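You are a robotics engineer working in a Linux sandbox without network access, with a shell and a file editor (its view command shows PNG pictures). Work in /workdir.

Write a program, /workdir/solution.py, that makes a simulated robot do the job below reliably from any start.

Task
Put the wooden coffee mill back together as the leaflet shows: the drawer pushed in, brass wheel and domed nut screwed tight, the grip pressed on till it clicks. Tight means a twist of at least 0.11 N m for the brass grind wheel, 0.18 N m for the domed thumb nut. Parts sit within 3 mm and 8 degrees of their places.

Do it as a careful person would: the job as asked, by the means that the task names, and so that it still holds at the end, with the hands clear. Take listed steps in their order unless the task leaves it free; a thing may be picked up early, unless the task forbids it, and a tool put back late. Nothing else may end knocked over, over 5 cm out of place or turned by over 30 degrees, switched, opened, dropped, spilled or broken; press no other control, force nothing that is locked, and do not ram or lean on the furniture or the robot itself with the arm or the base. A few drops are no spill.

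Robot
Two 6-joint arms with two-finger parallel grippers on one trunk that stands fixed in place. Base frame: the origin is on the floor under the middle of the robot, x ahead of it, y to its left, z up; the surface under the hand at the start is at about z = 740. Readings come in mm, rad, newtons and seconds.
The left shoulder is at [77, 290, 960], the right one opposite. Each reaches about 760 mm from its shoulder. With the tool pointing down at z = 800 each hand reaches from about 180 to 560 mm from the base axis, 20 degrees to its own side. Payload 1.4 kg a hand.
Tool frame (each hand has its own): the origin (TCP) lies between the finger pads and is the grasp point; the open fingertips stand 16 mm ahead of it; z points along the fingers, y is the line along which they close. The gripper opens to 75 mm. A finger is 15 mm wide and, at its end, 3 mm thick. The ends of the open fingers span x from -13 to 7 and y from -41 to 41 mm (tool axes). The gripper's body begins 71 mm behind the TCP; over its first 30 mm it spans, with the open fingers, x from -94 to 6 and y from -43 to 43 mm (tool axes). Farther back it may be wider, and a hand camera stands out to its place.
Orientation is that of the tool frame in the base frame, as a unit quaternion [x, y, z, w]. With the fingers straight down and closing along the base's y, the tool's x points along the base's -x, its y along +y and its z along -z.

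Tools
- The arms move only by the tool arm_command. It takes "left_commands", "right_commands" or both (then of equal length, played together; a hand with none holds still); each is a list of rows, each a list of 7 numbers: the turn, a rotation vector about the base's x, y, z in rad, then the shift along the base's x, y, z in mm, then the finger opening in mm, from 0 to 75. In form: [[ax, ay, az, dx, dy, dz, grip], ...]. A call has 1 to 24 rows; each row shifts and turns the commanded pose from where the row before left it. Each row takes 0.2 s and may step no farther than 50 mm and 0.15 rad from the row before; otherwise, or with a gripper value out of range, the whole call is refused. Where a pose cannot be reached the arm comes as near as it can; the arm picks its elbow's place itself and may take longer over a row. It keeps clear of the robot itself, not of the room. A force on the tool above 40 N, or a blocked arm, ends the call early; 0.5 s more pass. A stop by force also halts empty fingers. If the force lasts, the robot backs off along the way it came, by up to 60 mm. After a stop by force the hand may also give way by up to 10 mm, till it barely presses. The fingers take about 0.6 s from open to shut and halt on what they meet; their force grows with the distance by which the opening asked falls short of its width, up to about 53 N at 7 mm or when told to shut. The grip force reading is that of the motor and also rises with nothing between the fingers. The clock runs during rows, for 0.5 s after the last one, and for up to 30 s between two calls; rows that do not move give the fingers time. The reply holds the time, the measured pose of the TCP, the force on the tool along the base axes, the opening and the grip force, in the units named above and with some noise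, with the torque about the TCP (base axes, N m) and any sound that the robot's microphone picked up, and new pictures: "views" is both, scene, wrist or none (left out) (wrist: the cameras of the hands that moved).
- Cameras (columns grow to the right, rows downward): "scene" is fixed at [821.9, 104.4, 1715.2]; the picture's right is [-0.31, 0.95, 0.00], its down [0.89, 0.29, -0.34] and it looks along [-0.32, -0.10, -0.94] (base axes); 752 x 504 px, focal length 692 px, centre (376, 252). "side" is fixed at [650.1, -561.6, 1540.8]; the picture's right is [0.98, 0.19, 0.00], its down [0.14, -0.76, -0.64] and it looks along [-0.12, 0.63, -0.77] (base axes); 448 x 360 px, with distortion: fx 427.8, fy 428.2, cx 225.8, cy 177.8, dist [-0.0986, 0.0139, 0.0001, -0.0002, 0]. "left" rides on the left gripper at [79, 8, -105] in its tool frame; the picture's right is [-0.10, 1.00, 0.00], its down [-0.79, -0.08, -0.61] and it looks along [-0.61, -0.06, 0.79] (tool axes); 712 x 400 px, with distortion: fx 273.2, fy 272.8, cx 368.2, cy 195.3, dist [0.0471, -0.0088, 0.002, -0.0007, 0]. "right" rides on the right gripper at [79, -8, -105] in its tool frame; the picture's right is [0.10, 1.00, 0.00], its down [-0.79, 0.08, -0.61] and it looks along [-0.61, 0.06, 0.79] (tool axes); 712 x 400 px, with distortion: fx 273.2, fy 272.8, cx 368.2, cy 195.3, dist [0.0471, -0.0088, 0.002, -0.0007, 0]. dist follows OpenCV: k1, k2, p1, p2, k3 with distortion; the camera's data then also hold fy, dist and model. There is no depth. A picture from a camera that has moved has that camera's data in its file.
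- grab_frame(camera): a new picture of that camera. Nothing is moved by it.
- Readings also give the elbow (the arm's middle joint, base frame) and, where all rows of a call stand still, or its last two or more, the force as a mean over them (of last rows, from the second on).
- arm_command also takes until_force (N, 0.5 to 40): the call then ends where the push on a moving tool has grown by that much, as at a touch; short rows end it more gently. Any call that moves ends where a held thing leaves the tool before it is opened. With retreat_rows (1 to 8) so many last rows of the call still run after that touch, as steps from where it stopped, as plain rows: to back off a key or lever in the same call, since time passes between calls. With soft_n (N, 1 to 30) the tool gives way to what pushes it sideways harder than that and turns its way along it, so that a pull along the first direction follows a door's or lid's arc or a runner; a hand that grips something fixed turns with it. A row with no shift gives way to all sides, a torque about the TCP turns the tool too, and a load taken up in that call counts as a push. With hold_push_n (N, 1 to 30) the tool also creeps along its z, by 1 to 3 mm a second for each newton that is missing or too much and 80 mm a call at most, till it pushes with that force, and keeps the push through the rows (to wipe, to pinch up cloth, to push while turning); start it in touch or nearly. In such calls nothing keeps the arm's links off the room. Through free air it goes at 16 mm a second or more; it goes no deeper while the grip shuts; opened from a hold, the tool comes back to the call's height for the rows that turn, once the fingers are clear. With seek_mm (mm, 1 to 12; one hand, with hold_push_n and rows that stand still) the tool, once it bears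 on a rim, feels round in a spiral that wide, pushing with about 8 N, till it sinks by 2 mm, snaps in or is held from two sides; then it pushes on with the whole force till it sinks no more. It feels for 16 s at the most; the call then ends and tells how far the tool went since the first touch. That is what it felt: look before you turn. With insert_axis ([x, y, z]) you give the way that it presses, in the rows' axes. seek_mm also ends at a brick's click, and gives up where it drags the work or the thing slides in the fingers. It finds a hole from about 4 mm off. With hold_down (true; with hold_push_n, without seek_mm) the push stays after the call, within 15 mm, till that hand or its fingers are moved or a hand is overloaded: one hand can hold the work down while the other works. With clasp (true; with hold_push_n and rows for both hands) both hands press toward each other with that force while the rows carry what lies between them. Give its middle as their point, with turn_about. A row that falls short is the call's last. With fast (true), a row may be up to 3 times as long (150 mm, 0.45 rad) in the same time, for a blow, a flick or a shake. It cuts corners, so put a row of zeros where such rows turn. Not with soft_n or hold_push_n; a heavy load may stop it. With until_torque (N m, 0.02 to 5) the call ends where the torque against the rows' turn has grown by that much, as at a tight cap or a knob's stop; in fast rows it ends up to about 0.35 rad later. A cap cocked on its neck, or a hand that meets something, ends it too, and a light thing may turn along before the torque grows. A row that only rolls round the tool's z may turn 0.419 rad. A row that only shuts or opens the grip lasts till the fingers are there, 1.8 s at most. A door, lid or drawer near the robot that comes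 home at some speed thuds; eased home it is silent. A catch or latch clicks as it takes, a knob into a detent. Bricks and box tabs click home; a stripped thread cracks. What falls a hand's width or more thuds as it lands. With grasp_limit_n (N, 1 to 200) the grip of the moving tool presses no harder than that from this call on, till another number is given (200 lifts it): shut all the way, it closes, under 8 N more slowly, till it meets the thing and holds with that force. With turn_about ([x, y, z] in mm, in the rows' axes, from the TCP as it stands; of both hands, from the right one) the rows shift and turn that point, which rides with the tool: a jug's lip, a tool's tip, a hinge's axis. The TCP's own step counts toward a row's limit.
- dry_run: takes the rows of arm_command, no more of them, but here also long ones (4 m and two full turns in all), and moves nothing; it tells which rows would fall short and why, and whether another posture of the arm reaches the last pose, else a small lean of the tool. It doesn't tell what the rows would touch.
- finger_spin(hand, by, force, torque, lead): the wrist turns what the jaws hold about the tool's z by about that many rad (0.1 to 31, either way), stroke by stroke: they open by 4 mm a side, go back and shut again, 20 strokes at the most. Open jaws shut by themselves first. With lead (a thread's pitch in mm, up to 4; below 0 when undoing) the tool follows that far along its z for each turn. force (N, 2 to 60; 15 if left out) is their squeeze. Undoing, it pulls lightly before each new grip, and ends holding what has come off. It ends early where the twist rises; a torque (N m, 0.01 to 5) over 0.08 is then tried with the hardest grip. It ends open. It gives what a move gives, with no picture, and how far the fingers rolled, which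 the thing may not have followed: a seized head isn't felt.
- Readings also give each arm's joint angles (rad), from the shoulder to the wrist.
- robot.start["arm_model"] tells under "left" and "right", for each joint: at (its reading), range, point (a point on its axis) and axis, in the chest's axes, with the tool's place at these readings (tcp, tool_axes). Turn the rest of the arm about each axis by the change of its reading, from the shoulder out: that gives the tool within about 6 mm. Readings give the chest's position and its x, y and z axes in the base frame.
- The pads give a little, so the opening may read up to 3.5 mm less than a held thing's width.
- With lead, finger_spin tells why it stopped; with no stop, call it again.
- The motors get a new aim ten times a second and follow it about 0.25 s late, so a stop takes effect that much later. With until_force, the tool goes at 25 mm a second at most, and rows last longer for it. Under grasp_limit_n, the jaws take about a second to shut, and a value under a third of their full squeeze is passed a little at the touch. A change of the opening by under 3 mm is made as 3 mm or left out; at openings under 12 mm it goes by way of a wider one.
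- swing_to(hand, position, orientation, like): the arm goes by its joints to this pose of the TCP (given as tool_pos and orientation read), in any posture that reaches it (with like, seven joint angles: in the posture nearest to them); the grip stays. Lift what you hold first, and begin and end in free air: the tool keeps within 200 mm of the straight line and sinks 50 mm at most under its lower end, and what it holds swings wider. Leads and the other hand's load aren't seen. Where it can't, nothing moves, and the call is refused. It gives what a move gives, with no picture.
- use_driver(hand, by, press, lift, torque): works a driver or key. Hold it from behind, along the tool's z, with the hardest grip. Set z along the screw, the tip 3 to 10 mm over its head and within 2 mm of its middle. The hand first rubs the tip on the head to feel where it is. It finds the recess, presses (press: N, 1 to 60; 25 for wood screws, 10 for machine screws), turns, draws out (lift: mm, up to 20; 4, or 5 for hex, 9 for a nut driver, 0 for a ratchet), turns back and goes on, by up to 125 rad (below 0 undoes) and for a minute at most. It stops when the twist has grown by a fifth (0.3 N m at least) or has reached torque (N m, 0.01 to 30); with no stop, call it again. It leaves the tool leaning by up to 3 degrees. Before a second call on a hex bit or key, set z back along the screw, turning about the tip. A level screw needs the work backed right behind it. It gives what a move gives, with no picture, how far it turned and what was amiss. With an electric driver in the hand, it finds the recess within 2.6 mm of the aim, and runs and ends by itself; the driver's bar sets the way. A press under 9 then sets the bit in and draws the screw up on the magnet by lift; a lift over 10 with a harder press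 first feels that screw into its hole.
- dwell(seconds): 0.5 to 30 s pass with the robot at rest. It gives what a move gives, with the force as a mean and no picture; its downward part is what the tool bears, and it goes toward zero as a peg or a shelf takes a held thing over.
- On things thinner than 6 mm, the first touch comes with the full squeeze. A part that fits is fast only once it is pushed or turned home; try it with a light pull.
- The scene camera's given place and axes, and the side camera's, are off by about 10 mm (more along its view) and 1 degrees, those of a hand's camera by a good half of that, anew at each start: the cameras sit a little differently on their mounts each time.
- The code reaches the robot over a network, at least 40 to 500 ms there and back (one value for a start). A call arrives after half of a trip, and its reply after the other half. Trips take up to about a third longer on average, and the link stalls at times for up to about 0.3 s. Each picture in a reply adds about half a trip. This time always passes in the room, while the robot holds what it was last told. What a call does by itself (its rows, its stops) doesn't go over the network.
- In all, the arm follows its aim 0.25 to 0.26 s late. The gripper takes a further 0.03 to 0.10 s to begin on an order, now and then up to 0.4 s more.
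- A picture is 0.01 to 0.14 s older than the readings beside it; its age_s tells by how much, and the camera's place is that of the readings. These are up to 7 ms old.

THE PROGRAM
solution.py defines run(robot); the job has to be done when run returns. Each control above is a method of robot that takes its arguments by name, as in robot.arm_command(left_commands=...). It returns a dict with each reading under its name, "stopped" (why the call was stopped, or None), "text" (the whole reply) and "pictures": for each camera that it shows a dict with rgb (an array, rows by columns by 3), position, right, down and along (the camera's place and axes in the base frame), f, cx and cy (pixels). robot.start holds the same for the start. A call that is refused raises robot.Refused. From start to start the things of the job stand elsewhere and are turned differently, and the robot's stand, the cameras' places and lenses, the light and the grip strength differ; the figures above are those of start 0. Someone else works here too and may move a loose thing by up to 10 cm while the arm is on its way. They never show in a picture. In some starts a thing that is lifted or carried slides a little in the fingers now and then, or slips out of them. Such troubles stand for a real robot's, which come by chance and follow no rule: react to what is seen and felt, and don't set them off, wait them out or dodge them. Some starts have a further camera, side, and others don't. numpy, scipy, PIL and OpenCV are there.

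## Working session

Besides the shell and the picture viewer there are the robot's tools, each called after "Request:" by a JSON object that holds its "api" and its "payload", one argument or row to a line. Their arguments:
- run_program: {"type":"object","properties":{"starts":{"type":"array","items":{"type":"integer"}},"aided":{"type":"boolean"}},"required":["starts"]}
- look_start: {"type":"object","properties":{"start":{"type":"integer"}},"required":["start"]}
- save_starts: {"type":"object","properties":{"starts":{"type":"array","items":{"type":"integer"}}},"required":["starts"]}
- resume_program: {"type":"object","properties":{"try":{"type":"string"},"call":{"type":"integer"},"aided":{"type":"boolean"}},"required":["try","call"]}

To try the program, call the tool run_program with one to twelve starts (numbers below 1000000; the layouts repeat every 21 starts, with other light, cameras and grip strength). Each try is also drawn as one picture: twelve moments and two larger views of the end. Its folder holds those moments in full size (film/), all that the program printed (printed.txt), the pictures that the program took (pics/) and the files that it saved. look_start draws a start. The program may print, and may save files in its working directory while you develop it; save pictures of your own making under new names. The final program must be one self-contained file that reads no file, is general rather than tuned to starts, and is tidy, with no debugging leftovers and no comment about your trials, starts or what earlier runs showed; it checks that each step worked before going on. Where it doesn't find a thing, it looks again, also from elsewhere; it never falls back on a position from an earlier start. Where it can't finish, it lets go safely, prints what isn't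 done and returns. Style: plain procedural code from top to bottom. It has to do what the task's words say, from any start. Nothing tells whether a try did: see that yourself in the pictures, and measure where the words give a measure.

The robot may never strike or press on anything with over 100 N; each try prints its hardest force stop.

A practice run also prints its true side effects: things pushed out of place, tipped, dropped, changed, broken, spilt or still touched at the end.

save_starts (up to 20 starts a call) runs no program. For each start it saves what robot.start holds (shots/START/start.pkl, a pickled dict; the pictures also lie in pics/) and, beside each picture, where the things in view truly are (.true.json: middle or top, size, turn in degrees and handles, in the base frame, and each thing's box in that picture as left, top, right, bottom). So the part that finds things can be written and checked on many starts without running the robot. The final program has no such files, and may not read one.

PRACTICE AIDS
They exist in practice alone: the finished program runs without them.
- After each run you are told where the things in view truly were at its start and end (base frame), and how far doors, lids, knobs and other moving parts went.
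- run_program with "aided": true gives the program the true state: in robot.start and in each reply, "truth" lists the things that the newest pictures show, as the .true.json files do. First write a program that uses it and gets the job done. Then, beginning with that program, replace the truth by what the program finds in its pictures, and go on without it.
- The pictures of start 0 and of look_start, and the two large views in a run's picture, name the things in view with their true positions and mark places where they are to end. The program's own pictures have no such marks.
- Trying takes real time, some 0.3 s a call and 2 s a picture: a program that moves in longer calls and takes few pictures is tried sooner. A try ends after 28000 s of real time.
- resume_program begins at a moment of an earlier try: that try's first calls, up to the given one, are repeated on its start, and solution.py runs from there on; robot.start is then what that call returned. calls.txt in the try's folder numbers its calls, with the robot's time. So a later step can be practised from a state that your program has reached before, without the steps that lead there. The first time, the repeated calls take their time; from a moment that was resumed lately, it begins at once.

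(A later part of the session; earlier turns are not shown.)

```bash
cd /workdir/dev; cat p/2_mesh.py p/3_vision.py
```

```text
# ---------------------------------------------------------------- shapes

def tube(rings):
    """Corners and quadrilateral faces of a solid given as a row of closed rings."""
    count, sides = rings.shape[:2]
    faces = [[i * sides + k, i * sides + (k + 1) % sides, (i + 1) * sides + (k + 1) % sides, (i + 1) * sides + k]
             for i in range(count - 1) for k in range(sides)]
    return rings.reshape(-1, 3), np.array(faces)


def lathe(profile, pose=np.eye(4), sides=32):
    """A turned solid from (radius, height) pairs, running from the foot outward and up."""
    circle = level(np.arange(sides) * 2 * np.pi / sides)
    return tube(np.array([apply(pose, radius * circle + height * UP) for radius, height in profile]))


def loft(levels):
    """A solid from rectangles (x from, x to, y from, y to, height), running as for lathe."""
    return tube(np.array([[[x1, y1, z], [x0, y1, z], [x0, y0, z], [x1, y0, z]] for x0, x1, y0, y1, z in levels], float))


def slab(profile, x=0.0, y=0.0):
    """A closed solid from (half width, half depth, height) triples around (x, y)."""
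    profile = [(0, 0, profile[0][2]), *profile, (0, 0, profile[-1][2])]
    return loft([(x - a, x + a, y - b, y + b, z) for a, b, z in profile])


def model(*solids, spacing=1.5, counts=None):
    """Triangles of some solids, and points along their edges with the normals of the two faces there."""
    triangles, edges = [], []
    for corners, faces in solids:
        quad = corners[faces]
        normal = np.cross(quad[:, 2] - quad[:, 0], quad[:, 3] - quad[:, 1])
        normal /= np.linalg.norm(normal, axis=1, keepdims=True) + 1e-12
        triangles += [quad[:, [0, 1, 2]], quad[:, [0, 2, 3]]]
        owner = {(face[k], face[(k + 1) % 4]): i for i, face in enumerate(faces.tolist()) for k in range(4)}
        edges += [[corners[a], corners[b], normal[i], normal[owner[b, a]]]
                  for (a, b), i in owner.items() if a < b and (b, a) in owner]
    edges, triangles = np.array(edges), np.concatenate(triangles)
    bend, length = (edges[:, 2] * edges[:, 3]).sum(1), np.linalg.norm(edges[:, 1] - edges[:, 0], axis=1)
    if counts is None:
        counts = np.where((bend < 0.9999) & (length > 0.2), np.ceil(length / spacing), 0).astype(int)
    share = np.concatenate([(np.arange(count) + 0.5) / max(count, 1) for count in counts])[:, None]
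    edges, bend, length = (np.repeat(values, counts, axis=0) for values in (edges, bend, length))
    area = np.linalg.norm(np.cross(triangles[:, 1] - triangles[:, 0], triangles[:, 2] - triangles[:, 0]), axis=1)
    return {"points": edges[:, 0] + share * (edges[:, 1] - edges[:, 0]), "along": (edges[:, 1] - edges[:, 0]) / length[:, None],
            "normals": edges[:, 2:], "sharp": bend < 0.75, "triangles": triangles[area > 1e-6], "counts": counts}


def ring(bore, radius, low, high, pose=np.eye(4)):
    return lathe([(bore, low), (radius, low), (radius, high), (bore, high), (bore, low)], pose)


def finger(side):
    """A finger in the tool's axes, with its pad on the middle plane."""
    levels = [(0, 0, 0, -66), (-60, 7.4, 23, -66), (-60, 7.4, 23, -54), (-44, 6.7, 17.3, -38), (-33.7, 6.1, 11.4, -23),
              (-26, 5.7, 6.4, -8), (-9.6, 5.8, 2.7, 14.6), (-8, 4.4, 1, 15.5), (0, 0, 0.5, 15.5)]
    return loft([(back, front, *sorted((0.5 * side, thick * side)), z) for back, front, thick, z in levels])


def box(x, y, low, high, at=(0, 0), rounding=0.0):
    """A solid to keep clear of: its pose, its half sizes and the radius of its upright edges."""
    return upright([*at, (low + high) / 2]), np.array([x, y, (high - low) / 2]), rounding


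def post(radius, low, high, at=(0, 0)):
    return box(radius, radius, low, high, at, radius)


MILL, DRAWER, CONE, BURR, SLEEVE, HOPPER = "mill box", "drawer", "cone burr", "ring burr", "sleeve", "hopper"
WHEEL, LOCK, CRANK, NUT, GRIP, LEAFLET = "brass wheel", "lock ring", "crank", "domed nut", "grip", "leaflet"
PIN = np.array([77.5, 0.0, 0.0])

# Each thing's origin is at the middle of its foot; the crank's is under its hub, the drawer's behind its front.
SHAPES = {
    MILL: model(slab([(62.3, 62.3, 2.5), (64, 64, 4.2), (64, 64, 12.3), (62.3, 62.3, 14)]), slab([(52, 52, 14), (52, 52, 79)]),
                slab([(56.6, 56.6, 79), (57.6, 57.6, 80), (57.6, 57.6, 84), (56.6, 56.6, 85)]), ring(26.6, 28.5, 85, 90),
                lathe([(0, 85), (4.7, 85), (4.7, 152.6), (3.7, 153.6), (2.6, 153.6), (2.6, 189), (1.6, 190), (0, 190)], sides=24)),
    DRAWER: model(loft([(0, 0, 0, 0, 0), (-26, 26, 0, 76.5, 0), (-26, 26, 0, 76.5, 32.6), (-22.3, 22.3, 0, 72.8, 32.6),
                        (-22.3, 22.3, 0, 72.8, 3), (0, 0, 0, 0, 3)]), slab([(27.5, 3.65, 0), (27.5, 3.65, 37.9)], y=-3.65),
                  lathe([(0, 0), (4.5, 0), (4.5, 11), (9.8, 11), (9.8, 22), (0, 22)], pose_of(spin([np.pi / 2, 0, 0]), [0, -7.3, 20.5]))),
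    CONE: model(lathe([(5.1, 0), (15.1, 0), (15.1, 3.8), (10.9, 14.4), (8.9, 14.4), (8.9, 26), (5.1, 26), (5.1, 0)])),
    BURR: model(lathe([(16.4, 0), (22, 0), (22, 18.5), (20.7, 19.8), (16.4, 19.8), (16.4, 0)])),
    SLEEVE: model(ring(5.15, 8, 0, 22)),
    HOPPER: model(lathe([(23, 0), (26, 0), (26, 17), (42, 33), (42, 48.8), (39, 48.8), (39, 34), (23, 18), (23, 0)], sides=48),
                  ring(5.4, 10, 41, 48.8), *(slab([(15, 3.8, 44), (15, 3.8, 48.8)], x) for x in (-24, 24))),
    WHEEL: model(ring(5, 15.5, 0, 12.4)),
    LOCK: model(ring(3.2, 11.9, 0, 8.2)),
    CRANK: model(ring(3, 11, 0, 16), slab([(30, 6.6, 0), (30, 6.6, 7.5)], 39),
                 lathe([(0, 0), (9.1, 0), (9.1, 7.4), (2.8, 7.4), (2.8, 20.5), (1.8, 22), (0, 22)], upright(PIN))),
    NUT: model(lathe([(0, 0), (12.8, 0), (12.8, 13.5), (12, 13.5), (9.3, 18.7), (6.2, 20.8), (0, 21.5)])),
    GRIP: model(lathe([(0, 0), (11, 0), (11, 20.6), (14.4, 22.3), (14.6, 28.3), (13.9, 31.5), (7.1, 37), (0, 37.2)])),
    LEAFLET: model(loft([(0, 0, 0, 0, 0), (-210, 210, -96, 96, 0), (-210, 210, -1, 1, 265), (0, 0, 0, 0, 265)]), spacing=4),
}
FINGERS = {side: model(finger(side)) for side in (1, -1)}

SOLIDS = {
    MILL: [box(64, 64, 0, 14), box(52, 52, 14, 79), box(58, 58, 79, 85), post(28.5, 85, 90), post(4.8, 85, 154), post(2.8, 154, 190)],
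    DRAWER: [box(28, 3.7, 0, 38, (0, -3.7)), box(10, 11, 10, 31, (0, -18)), box(26, 38, 0, 3, (0, 38)), box(26, 2, 0, 33, (0, 74.5)),
             box(2, 38, 0, 33, (-24, 38)), box(2, 38, 0, 33, (24, 38))],
    CONE: [post(15, 0, 8), post(13, 8, 15), post(9, 15, 26)], BURR: [post(22, 0, 20)], SLEEVE: [post(8, 0, 22)],
    HOPPER: [post(26, 0, 20), post(42, 25, 49)], WHEEL: [post(16, 0, 12)], LOCK: [post(12, 0, 8)],
    CRANK: [post(11, 0, 16), box(39, 7, 0, 8, (39, 0)), post(9.5, 0, 8, PIN[:2]), post(3, 8, 22, PIN[:2])],
    NUT: [post(13, 0, 21.5)], GRIP: [post(11, 0, 21), post(14.5, 21, 37)],
    LEAFLET: [(pose_of(spin([side * np.arctan2(96, 265), 0, 0]), [0, 48 * side, 132.5]), np.array([210, 2, 141]), 0.0) for side in (1, -1)],
}
# Places that are not this job's: the robot's own trunk and the neighbouring work place with its leaflet.
KEEP_OUT = [box(150, 230, 0, 900, (0, 0)), box(190, 300, TABLE, TABLE + 22, (570, -625)), box(190, 200, TABLE, TABLE + 45, (570, -715)),
            box(45, 210, TABLE, TABLE + 268, (261, -618)), box(100, 210, TABLE, TABLE + 150, (261, -618))]


EXTENT = {name: np.linalg.norm(shape["points"], axis=1).max() for name, shape in SHAPES.items()}


# ---------------------------------------------------------------- seeing

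def to_pixels(view, points):
    """Pixel places of points given in the camera's axes."""
    depth = np.maximum(points[..., 2], 1.0)
    x, y = np.clip(points[..., 0] / depth, -2, 2), np.clip(points[..., 1] / depth, -1.3, 1.3)
    (k1, k2, p1, p2, k3), lens = view["dist"], view["lens"]
    r = x * x + y * y
    gain = 1 + r * (k1 + r * (k2 + r * k3))
    return np.stack([lens[0, 0] * (x * gain + 2 * p1 * x * y + p2 * (r + 2 * x * x)) + lens[0, 2],
                     lens[1, 1] * (y * gain + p1 * (r + 2 * y * y) + 2 * p2 * x * y) + lens[1, 2]], -1)


def to_rays(view, pixels):
    """Directions, in the camera's axes, in which these pixels look."""
    flat = cv2.undistortPointsIter(np.asarray(pixels, float)[:, None], view["lens"], view["dist"], None, None, (3, 20, 1e-9))
    return np.c_[flat[:, 0], np.ones(len(flat))]


def pick(image, pixels):
    """The values of the nearest pixels."""
    column, row = np.moveaxis(np.rint(pixels).astype(int), -1, 0)
    return image[np.clip(row, 0, image.shape[0] - 1), np.clip(column, 0, image.shape[1] - 1)]


def hidden(points, triangles):
    """Which points lie behind one of the triangles; all in the camera's axes."""
    a, b, c = triangles[:, 0], triangles[:, 1], triangles[:, 2]
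    volume = (a * np.cross(b, c)).sum(1)
    a, b, c, volume = (values[volume < -1e-3] for values in (a, b, c, volume))
    u, v, w = ((np.cross(p, q) / volume[:, None]) @ points.T for p, q in ((b, c), (c, a), (a, b)))
    return ((u >= 0) & (v >= 0) & (w >= 0) & (u + v + w > 1 + 0.7 / np.linalg.norm(points, axis=1))).any(0)


def outline(view, shape, place, screens=(), cell=3.0):
    """Indices of the edge points of a shape that the camera sees; place takes the shape to the camera's axes."""
    eye = -place[:3, 3] @ place[:3, :3]
    facing = np.einsum("nkj,nj->nk", shape["normals"], eye - shape["points"]) > 0
    index = np.r_[np.where(facing[:, 0] != facing[:, 1])[0], np.where(shape["sharp"] & facing.all(1))[0]]
    points = apply(place, shape["points"][index])
    pixels = to_pixels(view, points)
    keep = np.where((points[:, 2] > 25) & pick(view["free"], pixels).astype(bool))[0]
    keep = keep[np.unique((pixels[keep] // cell) @ [1, 4096], return_index=True)[1]]
    for triangles in (apply(place, shape["triangles"]), *screens):
        keep = keep[~hidden(points[keep], triangles)]
    return index[keep]


def edge_frame(view, points, along):
    """Pixel places and unit normals, in the picture, of edge points given in the camera's axes."""
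    pixels = to_pixels(view, points)
    run = to_pixels(view, points + 0.1 * along) - pixels
    run /= np.linalg.norm(run, axis=-1, keepdims=True) + 1e-9
    return pixels, np.stack([-run[..., 1], run[..., 0]], -1)


def find_edges(view, pixels, normals, reach):
    """Distance along each normal to the likeliest edge in the picture, and how clear that edge is (0 to 1)."""
    steps = np.arange(-np.ceil(reach) - 1.5, np.ceil(reach) + 1.6, 0.5)
    runs = np.array([-1.2, 0, 1.2])[:, None] * (normals[:, ::-1] * [1, -1])[:, None]
    grid = (pixels[:, None] + steps[:, None] * normals[:, None])[:, :, None] + runs[:, None]
    samples = cv2.remap(view["image"], grid.reshape(len(pixels), -1, 2).astype(np.float32), None, cv2.INTER_LINEAR,
                        borderMode=cv2.BORDER_REPLICATE)
    profile = samples.reshape(len(pixels), len(steps), 3, 3).mean(2)
    slope = np.linalg.norm(profile[:, 2:] - profile[:, :-2], axis=-1)
    before, here, after = slope[:, :-2], slope[:, 1:-1], slope[:, 2:]
    clear = ((here >= after) & (here > before)) * here ** 2 / (here ** 2 + 9.0 ** 2)
    row, best = np.arange(len(pixels)), (clear * here ** 0.25 * np.exp(-(steps[2:-2] / reach) ** 2)).argmax(1)
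    between = np.clip((after - before) / (2 * here - before - after + 1e-6), -1, 1)[row, best]
    return steps[best + 2] + 0.25 * between, clear[row, best]


def edge_rows(view, shape, pose, index, reach):
    """For edge points of a shape: where they are in the room, the picture's offset there, its rate per mm and its weight."""
    place = np.linalg.inv(view["pose"]) @ pose
    points = apply(place, shape["points"][index])
    pixels, normals = edge_frame(view, points, shape["along"][index] @ place[:3, :3].T)
    offset, clear = find_edges(view, pixels, normals, reach)
    rate = ((to_pixels(view, points[:, None] + 0.01 * view["pose"][:3, :3]) - pixels[:, None]) * normals[:, None]).sum(-1) / 0.01
    return apply(pose, shape["points"][index]), offset, rate, clear / (1 + (offset / (0.4 * reach)) ** 2)


def camera_pose(picture):
    left, _, right = np.linalg.svd(np.column_stack([picture["right"], picture["down"], picture["along"]]))
    return pose_of(left @ right, picture["position"])


def finger_poses(tool, gap):
    return {side: tool @ upright([0, side * gap / 2, 0]) for side in FINGERS}


def blot(mask, view, points, margin):
    """Blanks the part of a picture mask that these room points span."""
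    local = apply(np.linalg.inv(view["pose"]), points)
    hull = cv2.convexHull(np.rint(to_pixels(view, local[local[:, 2] > 5])).astype(np.int32))
    if hull is not None:
        cv2.fillConvexPoly(mask, hull, 0)
        cv2.polylines(mask, [hull], True, 0, 2 * margin)


def view_of(camera, picture):
    """A picture with its camera's true pose, and with the robot itself masked out."""
    rgb = np.ascontiguousarray(picture["rgb"][..., :3])
    view = {"camera": camera, "rgb": rgb, "image": cv2.GaussianBlur(rgb.astype(np.float32), (0, 0), 0.6),
            "lens": np.array([[picture["f"], 0, picture["cx"] - 0.5], [0, picture.get("fy", picture["f"]), picture["cy"] - 0.5], [0, 0, 1]]),
            "dist": np.array(picture.get("dist", np.zeros(5)), float), "free": np.pad(np.ones(np.subtract(rgb.shape[:2], 8), np.uint8), 4)}
    if camera in SIDE:
        arm = ARM[camera]
        joints = unchain(camera, camera_pose(picture) @ np.linalg.inv(arm["mount"]))
        view.update(joints=joints, lag=unchain(camera, arm["aim"]) - joints, gap=gap_of(camera))
        view["tool"] = true_tool(camera, joints, view["lag"])
        view["pose"] = view["tool"] @ eye_of(camera)
        blot(view["free"], view, apply(view["tool"], slab([(52, 62, -92), (52, 62, -60)], -42)[0]), 5)
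    else:
        view["pose"] = LINK.get(camera, camera_pose(picture))
    view["fingers"] = {}
    for hand in SIDE:
        tool = view["tool"] if hand == camera else tool_now(hand)
        view["fingers"][hand] = [apply(pose, FINGERS[side]["triangles"]) for side, pose in finger_poses(tool, gap_of(hand)).items()]
        if hand != camera:
            centres, radii = arm_balls(hand, link_joints(hand, tool)[None], np.zeros((0, 4)))
            centres = apply(np.linalg.inv(view["pose"]), centres[0])
            for centre, pixel, radius in zip(centres, to_pixels(view, centres), radii):
                if centre[2] > radius:
                    cv2.circle(view["free"], np.rint(pixel).astype(int), int(view["lens"][0, 0] * (radius + 4) / centre[2]), 0, -1)
    return view


def eye_of(hand):
    """The hand camera's pose in the axes of the fingers."""
    return np.linalg.inv(ARM[hand]["fingers"]) @ mount_of(hand, ARM[hand]["errors"])


def look(camera):
    return view_of(camera, LINK["robot"].grab_frame(camera=camera)["pictures"][camera])


def seen_edges(view, name, pose, others, cell=3.0):
    """The outline of a thing, less what the fingers and the other things cover."""
    to_camera = np.linalg.inv(view["pose"])
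    sight = pose[:3, 3] - view["pose"][:3, 3]
    screens = [triangles for pair in view["fingers"].values() for triangles in pair]
    for other, other_pose in others.items():
        offset = other_pose[:3, 3] - view["pose"][:3, 3]
        aside = np.linalg.norm(offset - sight * np.clip(offset @ sight / (sight @ sight), 0, 1))
        if other != name and aside < EXTENT[name] + EXTENT[other]:
            screens.append(apply(other_pose, SHAPES[other]["triangles"]))
    return outline(view, SHAPES[name], to_camera @ pose, [apply(to_camera, triangles) for triangles in screens], cell)


def fit(views, poses, spreads, reaches=(3, 2, 1.5, 1.2, 1), slack=POSE_SLACK):
    """Moves things, and the cameras within their slack, till the things' outlines lie on the pictures' edges.

    Returns the new poses and, for each thing, the share of its outline that lies on an edge and that outline's length.
    """
    names, views = list(poses), [dict(view) for view in views]
    first = np.array([*poses.values(), *(view["pose"] for view in views)])
    trust = 1 / np.r_[np.concatenate([spreads[name] for name in names]), np.tile(slack, len(views))] ** 2
    now, edges = first, {}
    for turn, reach in enumerate(reaches):
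        system, pull = np.diag(trust), -trust * step_between(first, now).ravel()
        placed = {**WORLD, **dict(zip(names, now))}
        on_edge, total = np.zeros(len(names)), np.zeros(len(names))
        for k, view in enumerate(views, len(names)):
            view["pose"] = now[k]
            for i, name in enumerate(names):
                if turn % 2 == 0:
                    edges[k, i] = seen_edges(view, name, now[i], placed)
                if len(edges[k, i]) < 4:
                    continue
                points, offset, rate, weight = edge_rows(view, SHAPES[name], now[i], edges[k, i], reach)
                rows = np.c_[rate, np.cross(points - now[i, :3, 3], rate), -rate, -np.cross(points - now[k, :3, 3], rate)]
                where = np.r_[6 * i:6 * i + 6, 6 * k:6 * k + 6]
                system[np.ix_(where, where)] += rows.T @ (rows * weight[:, None]) / EDGE_NOISE ** 2
                pull[where] += rows.T @ (weight * offset) / EDGE_NOISE ** 2
                on_edge[i] += (weight > 0.12).sum()
                total[i] += len(weight)
        now = nudged(now, np.linalg.solve(system, pull).reshape(-1, 6))
    return dict(zip(names, now)), {name: (on_edge[i] / max(total[i], 1), total[i]) for i, name in enumerate(names)}, now[len(names):]


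def edge_score(view, name, pose, shifts, others):
    """For each shift of a thing: how much of its outline runs along edges, and that outline's length."""
    index = seen_edges(view, name, pose, others, 4.0)
    if not len(index):
        return np.zeros(len(shifts)), 0
    if "slope" not in view:
        smooth = cv2.GaussianBlur(view["image"], (0, 0), 0.8)
        across, down = (cv2.Sobel(smooth, -1, *way) / 8 for way in ((1, 0), (0, 1)))
        terms = np.dstack([(across ** 2 - down ** 2).sum(2), 2 * (across * down).sum(2)])
        view["slope"] = terms * (view["free"] / ((across ** 2 + down ** 2).sum(2) + 16))[..., None]
    to_camera = np.linalg.inv(view["pose"])
    points = apply(to_camera @ pose, SHAPES[name]["points"][index])
    x, y = edge_frame(view, points, SHAPES[name]["along"][index] @ (to_camera @ pose)[:3, :3].T)[1].T
    slope = pick(view["slope"], to_pixels(view, points + (shifts @ to_camera[:3, :3].T)[:, None]))
    return np.maximum(slope[..., 0] * (x * x - y * y) + slope[..., 1] * 2 * x * y, 0).sum(1), len(index)


def grid(span, step, heights=(0,)):
    line = np.arange(-np.ceil(span / step), np.ceil(span / step) + 1) * step
    return np.stack(np.meshgrid(line, line, heights), -1).reshape(-1, 3)


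def best_place(views, name, poses, shifts):
    """Of some poses of a thing, each with some shifts, the one whose outline the pictures bear out best."""
    scores = []
    for pose in poses:
        parts = [edge_score(view, name, pose, shifts, WORLD) for view in views]
        scores.append(sum(score for score, _ in parts) / (sum(count for _, count in parts) + 10))
    which, shift = np.unravel_index(np.argmax(scores), np.shape(scores))
    return shifted(poses[which], shifts[shift]), scores[which][shift]
```

```bash
cd /workdir/dev; cat p/4_calib.py p/5_motion.py; cat mk.sh core.py lay.py
```

```text
# ---------------------------------------------------------------- calibration

def picture_features(view):
    """Distinct points of a picture, as directions from the camera, and their descriptors."""
    sift = cv2.SIFT_create(1500, 3, 0.02, 10, 1.6, enable_precise_upscale=True)
    keys, words = sift.detectAndCompute(cv2.cvtColor(view["rgb"], cv2.COLOR_RGB2GRAY), view["free"])
    if words is None:
        return np.zeros((0, 2)), np.zeros((0, 128), np.float32)
    return to_rays(view, np.array([key.pt for key in keys]))[:, :2], np.sqrt(words / words.sum(1, keepdims=True))


def point_tracks(views):
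    """Points seen in three pictures or more: each sighting's picture, point and direction."""
    features = [picture_features(view) for view in views]
    first = np.r_[0, np.cumsum([len(rays) for rays, _ in features])]
    pairs = []
    for i, j in zip(*np.tril_indices(len(views), -1)):
        (rays_i, words_i), (rays_j, words_j) = features[i], features[j]
        if min(len(rays_i), len(rays_j)) < 20:
            continue
        likeness = words_i @ words_j.T
        rows, best = np.arange(len(rays_i)), likeness.argmax(1)
        mutual, top = likeness.argmax(0)[best] == rows, likeness[rows, best]
        likeness[rows, best] = 0
        rows = rows[mutual & (1 - top < 0.56 * (1 - likeness.max(1)))]
        if len(rows) < 15:
            continue
        found, agrees = cv2.findEssentialMat(rays_i[rows], rays_j[best[rows]], np.eye(3), cv2.USAC_MAGSAC, 0.999, 0.003)
        if found is not None and (agrees > 0).sum() >= 14:
            rows = rows[agrees[:, 0] > 0]
            pairs.append([first[i] + rows, first[j] + best[rows]])
    if not pairs:
        raise Trouble("the hand cameras see too little to be calibrated")
    pairs = np.concatenate(pairs, axis=1)
    count, point = connected_components(sparse.coo_matrix((np.ones(pairs.shape[1]), pairs), (first[-1],) * 2), False)
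    picture = np.repeat(np.arange(len(views)), np.diff(first))
    sightings = np.bincount(point)
    pictures = np.bincount(np.unique(np.c_[point, picture], axis=0)[:, 0], minlength=count)
    keep = ((sightings >= 3) & (sightings == pictures))[point]
    return picture[keep], np.unique(point[keep], return_inverse=True)[1], np.vstack([rays for rays, _ in features])[keep]


def summed(index, values, count):
    total = np.zeros((count,) + values.shape[1:])
    np.add.at(total, index, values)
    return total


def modelled_cameras(views, errors):
    """The cameras' poses for the arms' errors, and how they change with these."""
    poses, slopes = [], np.zeros((len(views), 6, 2, errors.shape[1]))
    for k, view in enumerate(views):
        hand, which = view["camera"], list(SIDE).index(view["camera"])
        varied = errors[which] + 1e-5 * np.eye(errors.shape[1] + 1, errors.shape[1])
        links = view["joints"] + joint_error(varied, gravity_load(hand, view["joints"]), view["lag"])
        pose = base_of(hand, varied) @ chain(hand, links)[0] @ mount_of(hand, varied)
        poses.append(pose[-1])
        slopes[k, :, which] = step_between(pose[-1], pose[:-1]).T / 1e-5
    return np.array(poses), slopes.reshape(6 * len(views), -1)


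def calibrate(views):
    """Finds both arms' errors by bundle adjustment; returns how many points of each picture agree with them."""
    picture, point, seen = point_tracks(views)
    count, size = point.max() + 1, len(views)
    usual, variance = np.tile(USUAL_ERRORS, 2), np.tile(ERROR_SPREAD, 2) ** 2
    errors = usual.copy()
    poses = modelled_cameras(views, errors.reshape(2, -1))[0]
    middle = poses[:, :3, 3].mean(0)

    # Points are kept as unit 4-vectors, so that far ones do no harm.
    eyes = (poses[picture, :3, 3] - middle) / 300
    rays = np.einsum("nij,nj->ni", poses[picture, :3, :3], np.c_[seen, np.ones(len(seen))])
    rays /= np.linalg.norm(rays, axis=1, keepdims=True)
    across = np.eye(3) - rays[:, :, None] * rays[:, None]
    meeting = np.linalg.solve(summed(point, across, count) + 1e-9 * np.eye(3), summed(point, across @ eyes[..., None], count))[..., 0]
    eye, ray = (summed(point, v, count) / np.bincount(point)[:, None] for v in (eyes, rays))
    depth = ((meeting - eye) * ray).sum(1, keepdims=True)
    points = np.c_[eye + ray * np.where(depth < 0.3, 7, np.minimum(depth, 10)), np.ones(count)]

    for turn in range(36):
        points /= np.linalg.norm(points, axis=1, keepdims=True)
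        tangent = np.swapaxes(np.linalg.svd(points[:, None])[2][:, 1:], 1, 2)
        eyes, axes, nearness = (poses[picture, :3, 3] - middle) / 300, poses[picture, :3, :3], points[point, 3:]
        sight = points[point, :3] - nearness * eyes
        local = np.einsum("nji,nj->ni", axes, sight)
        depth = np.maximum(local[:, 2:], 1e-3)
        miss = 273 * (local[:, :2] / depth - seen)
        slope = np.concatenate([np.broadcast_to(np.eye(2), (len(seen), 2, 2)), -(local[:, :2] / depth)[..., None]], 2)
        slope = 273 / depth[..., None] * slope @ np.swapaxes(axes, 1, 2)
        by_pose = np.concatenate([-slope * nearness[..., None] / 300, np.cross(slope, sight[:, None])], 2)
        by_point = np.concatenate([slope, -slope @ eyes[..., None]], 2) @ tangent[point]
        distance = np.linalg.norm(miss, axis=1)
        weight = (local[:, 2] > 1e-3) / (1 + (distance / max(0.5, 30 * 0.8 ** turn)) ** 2) ** (1 if turn < 26 else 2) / 0.4 ** 2
        pose_rows, point_rows = (np.swapaxes(v, 1, 2) * weight[:, None, None] for v in (by_pose, by_point))
        point_system = summed(point, point_rows @ by_point, count)
        damping = 1 + 1e-4 * (turn < 28) * np.trace(point_system, axis1=1, axis2=2)
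        point_inverse = np.linalg.inv(point_system + np.eye(3) * damping[:, None, None])
        point_pull = summed(point, point_rows @ miss[..., None], count)
        coupling = np.zeros((size, 6, count, 3))
        coupling[picture, :, point] = pose_rows @ by_point
        coupling = coupling.reshape(6 * size, count, 3)
        reduced = np.einsum("anj,njk->ank", coupling, point_inverse, optimize=True).reshape(6 * size, -1)
        system = linalg.block_diag(*summed(picture, pose_rows @ by_pose, size)) - reduced @ coupling.reshape(6 * size, -1).T
        pull = summed(picture, pose_rows @ miss[..., None], size).ravel() - reduced @ point_pull.ravel()

        # The arm model ties the cameras together; its errors follow from where the cameras come to lie.
        modelled, slopes = modelled_cameras(views, errors.reshape(2, -1))
        tie = np.linalg.inv(slopes * variance @ slopes.T + np.diag(np.tile(POSE_SLACK, size) ** 2))
        stray = step_between(modelled, poses).ravel() + slopes @ (errors - usual)
        step = -np.linalg.solve(system + tie, pull + tie @ stray)
        errors = usual + variance * (slopes.T @ tie @ (stray + step))
        poses = nudged(poses, step.reshape(size, 6))
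        move = -point_inverse @ (point_pull + np.tensordot(step, coupling, 1)[..., None])
        points += (tangent @ move)[..., 0] * np.minimum(1, 0.2 / (np.linalg.norm(move, axis=1) + 1e-9))

    for hand, found in zip(SIDE, errors.reshape(2, -1)):
        ARM[hand].update(errors=found, base=base_of(hand, found))
    for view, pose in zip(views, poses):
        view["pose"] = pose
    return np.bincount(picture[distance < 1], minlength=size)


# ---------------------------------------------------------------- keeping clear

def hand_balls(hand, gap, load=None):
    """Balls (x, y, z, radius) in the tool's axes that cover the fingers and what they hold."""
    balls = [(x, side * (gap / 2 + thick), z, thick + 0.5) for side in (1, -1)
             for back, thick, z in ((-8, 1.2, 14), (-14, 2, 7), (-19, 2.6, -1), (-24, 3.5, -11), (-29, 5.5, -23), (-36, 8.5, -38), (-48, 11.5, -55))
             for x in np.linspace(back, 6 - thick, 4)]
    if load is not None:
        name, hold = load
        points = SHAPES[name]["points"]
        points = points[np.unique(points // (EXTENT[name] / 4) @ [1, 99, 9999], return_index=True)[1]]
        balls += [(*point, 0.0) for point in apply(hold, points)]
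    return np.array(balls)


def arm_balls(hand, links, balls):
    """Centres and radii of balls that cover an arm, with these further ones on its tool, for each row of joints."""
    tool, (root, knee, bend, cuff, palm, under) = chain(hand, links)
    body = ([(x, y, -86, 17) for x in (-9, -44, -79) for y in (-31, 0, 31)] + [(-44, 0, z, 33) for z in (-110, -135, -160, -180)]
            + [(x, 4 * SIDE[hand], -115, 9) for x in (0, 20, 40, 60)] + [(84, 8 * SIDE[hand], -111, 17)])
    balls, tool = np.r_[body, balls], tool @ ARM[hand]["fingers"]
    share = np.linspace(0, 1, 11)[:, None]
    centres = np.concatenate([balls[:, :3] @ np.swapaxes(tool[:, :3, :3], 1, 2) + tool[:, None, :3, 3],
                              root[:, None] + share * (knee - root)[:, None], bend[:, None] + (0.15 + 0.85 * share) * (cuff - bend)[:, None],
                              np.stack([knee, cuff, palm - 55 * under, cuff - 45 * under], 1)], 1)
    return apply(ARM[hand]["base"], centres), np.r_[balls[:, 3], np.full(22, 27.0), 45, 42, 38, 30]


def solids_but(*names):
    """The solids of all things but these, and of the places that are not this job's."""
    return KEEP_OUT + [(pose @ local, half, rounding) for name, pose in WORLD.items() if name not in names
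                       for local, half, rounding in SOLIDS[name]]


def distance_to(solids, points):
    """How far each point lies outside of the nearest solid."""
    nearest = np.full(points.shape[:-1], np.inf)
    for pose, half, rounding in solids:
        x, y, z = np.moveaxis(abs((points - pose[:3, 3]) @ pose[:3, :3]) - half + [rounding, rounding, 0], -1, 0)
        flat = np.hypot(np.maximum(x, 0), np.maximum(y, 0)) + np.minimum(np.maximum(x, y), 0) - rounding
        nearest = np.minimum(nearest, np.hypot(np.maximum(flat, 0), np.maximum(z, 0)) + np.minimum(np.maximum(flat, z), 0))
    return nearest


def clearance(hand, links, balls, solids, both=True):
    """The least distance from the arm to the solids, the table and the other arm, for each row of joints.

    The fingers and their load may come down to the table.
    """
    centres, radii = arm_balls(hand, links, balls)
    room = np.minimum(distance_to(solids, centres), centres[..., 2] - TABLE + np.where(radii < 9, 8, 0)) - radii
    if both:
        other = OTHER[hand]
        others, other_radii = arm_balls(other, link_joints(other, tool_now(other))[None], hand_balls(other, gap_of(other))[1::4])
        apart = cdist(centres.reshape(-1, 3), others[0]) - other_radii
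        room = np.minimum(room, apart.min(1).reshape(room.shape) - radii - 6)
    return np.where(reachable(hand, links), room.min(1), -100.0)


def room_for(hand, tools, balls, solids, both=True):
    """The clearance at true tool poses, of any array shape; -100 where the arm does not reach."""
    links = link_joints(hand, tools.reshape(-1, 4, 4))
    room, within = np.full(len(links), -100.0), np.where(reachable(hand, links))[0]
    for part in np.array_split(within, len(within) // 400 + 1):
        if len(part):
            room[part] = clearance(hand, links[part], balls, solids, both)
    return room.reshape(tools.shape[:-2])


def route(hand, goal, margin=14.0):
    """Corners of a way in joint space from where the arm is to the goal's joints."""
    arm = ARM[hand]
    balls, solids = hand_balls(hand, gap_of(hand), arm["load"]), solids_but(*(arm["load"] or ())[:1])
    start = link_joints(hand, tool_now(hand))
    ends = np.array([start, goal])
    end_room = np.minimum(clearance(hand, ends, balls, solids), margin) - 1

    def passable(a, b):
        links = a + (b - a) * np.linspace(0, 1, int(abs(b - a).max() / 0.025) + 2)[:, None]
        needed = np.minimum((end_room + 120 * abs(links[:, None] - ends).max(2) * np.where(end_room < -50, 10, 0.4)).min(1), margin)
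        return (clearance(hand, links, balls, solids) >= needed).all()

    random = np.random.default_rng(0)
    trees, way = ([[start]], [[goal]]), [start, goal] if passable(start, goal) else None
    for turn in range(1500):
        if way:
            break
        near, far = trees[turn % 2], trees[1 - turn % 2]
        wander = 0.15 + turn / 600
        corner = near[random.integers(len(near))][-1] + wander * (random.normal(0, [0.5, 1, 1, 1, 0.6, 0.6]) - [0, 0.6, 0, 0, 0, 0])
        branch = min(near, key=lambda path: abs(path[-1] - corner).sum())
        if clearance(hand, corner[None], balls, solids)[0] > margin and passable(branch[-1], corner):
            near.append(branch + [corner])
            for other in sorted(far, key=lambda path: abs(path[-1] - corner).sum())[:2]:
                if not way and passable(corner, other[-1]):
                    way = (near[-1] + other[::-1])[::1 - 2 * (turn % 2)]
    if not way:
        raise Trouble(f"the {hand} arm finds no free way")
    corners = way[:1]
    while len(way) > 1:
        way = way[next(k for k in range(len(way) - 1, 0, -1) if k == 1 or passable(way[0], way[k])):]
        corners.append(way[0])
    return corners


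# ---------------------------------------------------------------- moving

def read_pose(hand):
    reading = LINK["reading"]
    return pose_of(Rotation.from_quat(reading[hand + "_orientation"]).as_matrix(), reading[hand + "_tool_pos"])


def tool_now(hand):
    joints = unchain(hand, read_pose(hand))
    return true_tool(hand, joints, unchain(hand, ARM[hand]["aim"]) - joints)


def gap_of(hand):
    return float(np.clip(LINK["reading"][hand + "_finger_gap"], 0, 75))


def force_on(hand):
    reading = LINK["reading"]
    return np.array(reading.get(hand + "_mean force", reading[hand + "_force"]), float)


def send(hand, aims, opening=None, rest=1, **options):
    """Plays a row of commanded poses and then rests for some rows; returns why it was stopped, if it was."""
    arm = ARM[hand]
    if opening is not None:
        arm["opening"] = float(np.clip(opening, 0, 75))
    aims = np.array([arm["aim"], *aims])
    steps = np.r_[step_between(aims[:-1], aims[1:]) if len(aims) > 1 else np.zeros((0, 6)), np.zeros((rest, 6))]
    rows = [[*step[3:], *step[:3], arm["opening"]] for step in steps.tolist()]
    arm["aim"], stopped = aims[-1], None
    for part in np.array_split(np.array(rows), -(-len(rows) // 24)):
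        LINK["reading"] = LINK["robot"].arm_command(**{hand + "_commands": part.tolist()}, **options)
        stopped = LINK["reading"]["stopped"]
        if stopped:
            arm["aim"] = shifted(read_pose(hand), USUAL_LAG)
            break
    if arm["load"]:
        WORLD[arm["load"][0]] = tool_now(hand) @ arm["load"][1]
    return stopped


def paced(poses, pace, turn=0.11):
    """Picks rows from a fine row of poses: they ease in and out, and none is longer than pace (mm) or turn."""
    steps = step_between(poses[:-1], poses[1:])
    length = np.r_[0, np.cumsum(np.maximum(np.linalg.norm(steps[:, :3], axis=1) / pace, np.linalg.norm(steps[:, 3:], axis=1) / turn) + 1e-9)]
    count = int(np.ceil(length[-1] + min(2.5, 2 * length[-1])))
    speed = np.minimum(np.minimum(np.arange(1, count + 1), np.arange(count, 0, -1)), 3)
    at = np.interp(np.cumsum(speed) / speed.sum() * length[-1], length, np.arange(len(poses)))
    index = np.minimum(at.astype(int), len(steps) - 1)
    return nudged(poses[index], steps[index] * (at - index)[:, None])


def between(start, end, count=12):
    return nudged(start, np.linspace(0, 1, count)[:, None] * step_between(start, end))


def follow(hand, tools, pace=20.0, lag=None, **options):
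    """Moves through a fine row of true poses, from where the tool is. The command keeps its lead unless a lag is given."""
    aims = chain(hand, motor_joints(hand, link_joints(hand, tools)))[0]
    lead = step_between(aims[0], ARM[hand]["aim"])
    final = lead if lag is None else np.r_[lag, 0, 0, 0]
    aims = nudged(aims, lead + np.linspace(0, 1, len(aims))[:, None] * (final - lead))
    return send(hand, paced(aims, pace), **options)


def glide(hand, tool, pace=15.0, **options):
    return follow(hand, between(tool_now(hand), tool), pace, **options)


def travel(hand, tool, pace=32.0, **options):
    """Goes to a true pose by a free way."""
    corners = route(hand, link_joints(hand, tool))
    for a, b in zip(corners, corners[1:]):
        tools = ARM[hand]["base"] @ chain(hand, np.linspace(a, b, 40))[0] @ ARM[hand]["fingers"]
        if follow(hand, tools, pace, USUAL_LAG, **options):
            raise Trouble(f"the {hand} arm was stopped on its way")


def settle(hand, tool, flat=0.7, high=1.0, tries=8):
    """Shifts the command till the soft arm rests at a true pose; returns whether it got there."""
    for attempt in range(tries + 1):
        miss = step_between(tool_now(hand), tool)
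        tilt = np.linalg.norm(miss[3:])
        if np.hypot(*miss[:2]) < flat and abs(miss[2]) < high and tilt < 0.8 * DEGREE:
            return True
        if attempt < tries:
            miss[3:] *= tilt > 0.5 * DEGREE
            send(hand, paced(between(ARM[hand]["aim"], nudged(ARM[hand]["aim"], miss)), 15))
    return False


#!/bin/bash
cd /workdir/dev; cat "$@" > ../solution.py; python3 -m py_compile ../solution.py && echo built
import glob,os,pickle,sys,time,json
def load_core(G,names=None):
    for f in sorted(glob.glob('/workdir/dev/p/*.py')):
        if names is None or os.path.basename(f)[0] in names: exec(compile(open(f).read(),f,'exec'),G)
from core import *; load_core(globals())
import kin0
np.set_printoptions(precision=1,suppress=True,linewidth=170)
NAMES={'table mill box':MILL,'grounds tray':DRAWER,'cone burr':CONE,'ring burr':BURR,'white sleeve':SLEEVE,'green hopper':HOPPER,'brass grind wheel':WHEEL,'red lock ring':LOCK,'black crank':CRANK,'domed thumb nut':NUT,'wooden crank grip':GRIP,'leaflet':LEAFLET}
ORIGIN={CRANK:[-38,0,0],DRAWER:[0,-23.6,0]}
def true_world(T):
    return {NAMES[n]:upright([*t['centre'][:2],TABLE],np.radians(t['yaw']))@upright(ORIGIN.get(NAMES[n],[0,0,0])) for n,t in T.items() if n in NAMES}
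def setup(i):
    WORLD.clear(); WORLD.update(true_world(kin0.truth(i))); r={}; WORLD.setdefault(LEAFLET,upright([272,WORLD[MILL][1,3]+7,TABLE],np.pi/2))
    for h in SIDE:
        e=USUAL_ERRORS.copy(); aim=tool_pose([400,430*SIDE[h],1000],0,.2)
        ARM[h]=dict(errors=e,base=base_of(h,e),fingers=np.eye(4),aim=aim,load=None,opening=75,mount=pose_of(np.eye(3),[79,8*SIDE[h],-105]))
        r[h+'_orientation']=Rotation.from_matrix(aim[:3,:3]).as_quat(); r[h+'_tool_pos']=aim[:3,3]; r[h+'_finger_gap']=75
    LINK['reading']=r
if __name__=='__main__':
    G={CONE:(20,18),BURR:(10,44),SLEEVE:(12,16),WHEEL:(3,32),LOCK:(2,24),NUT:(3,26),GRIP:(20,29)}
    for i in range(20):
        setup(i); out=f'{i:2d} mill {WORLD[MILL][:2,3]} lf {WORLD[LEAFLET][:2,3]}'
        for n,(z,w) in G.items():
            best=[]
            for h in SIDE:
                H,P=np.meshgrid(np.radians(np.arange(-110,111,5)),np.radians(np.arange(25,61,5)))
                T=tool_pose(WORLD[n][:3,3]+[0,0,z],H,P)@upright([-3,0,-14])
                room=room_for(h,T,hand_balls(h,w+16),solids_but(n),False); k=np.unravel_index(room.argmax(),room.shape); best.append(((room>5).sum(),room[k],h[0],np.degrees(H[k]),np.degrees(P[k])))
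            b=max(best); out+=' |%s %d %.0f %s'%(n.split()[-1][:4] if n!=CONE else 'cone',*b[:3])
        near=min((distance_to([(WORLD[n]@l,hf,r) for l,hf,r in SOLIDS[n]],WORLD[MILL][:3,3]+[0,0,7]),n) for n in WORLD if n!=MILL)
        print(out,'near %.0f %s'%near)
```

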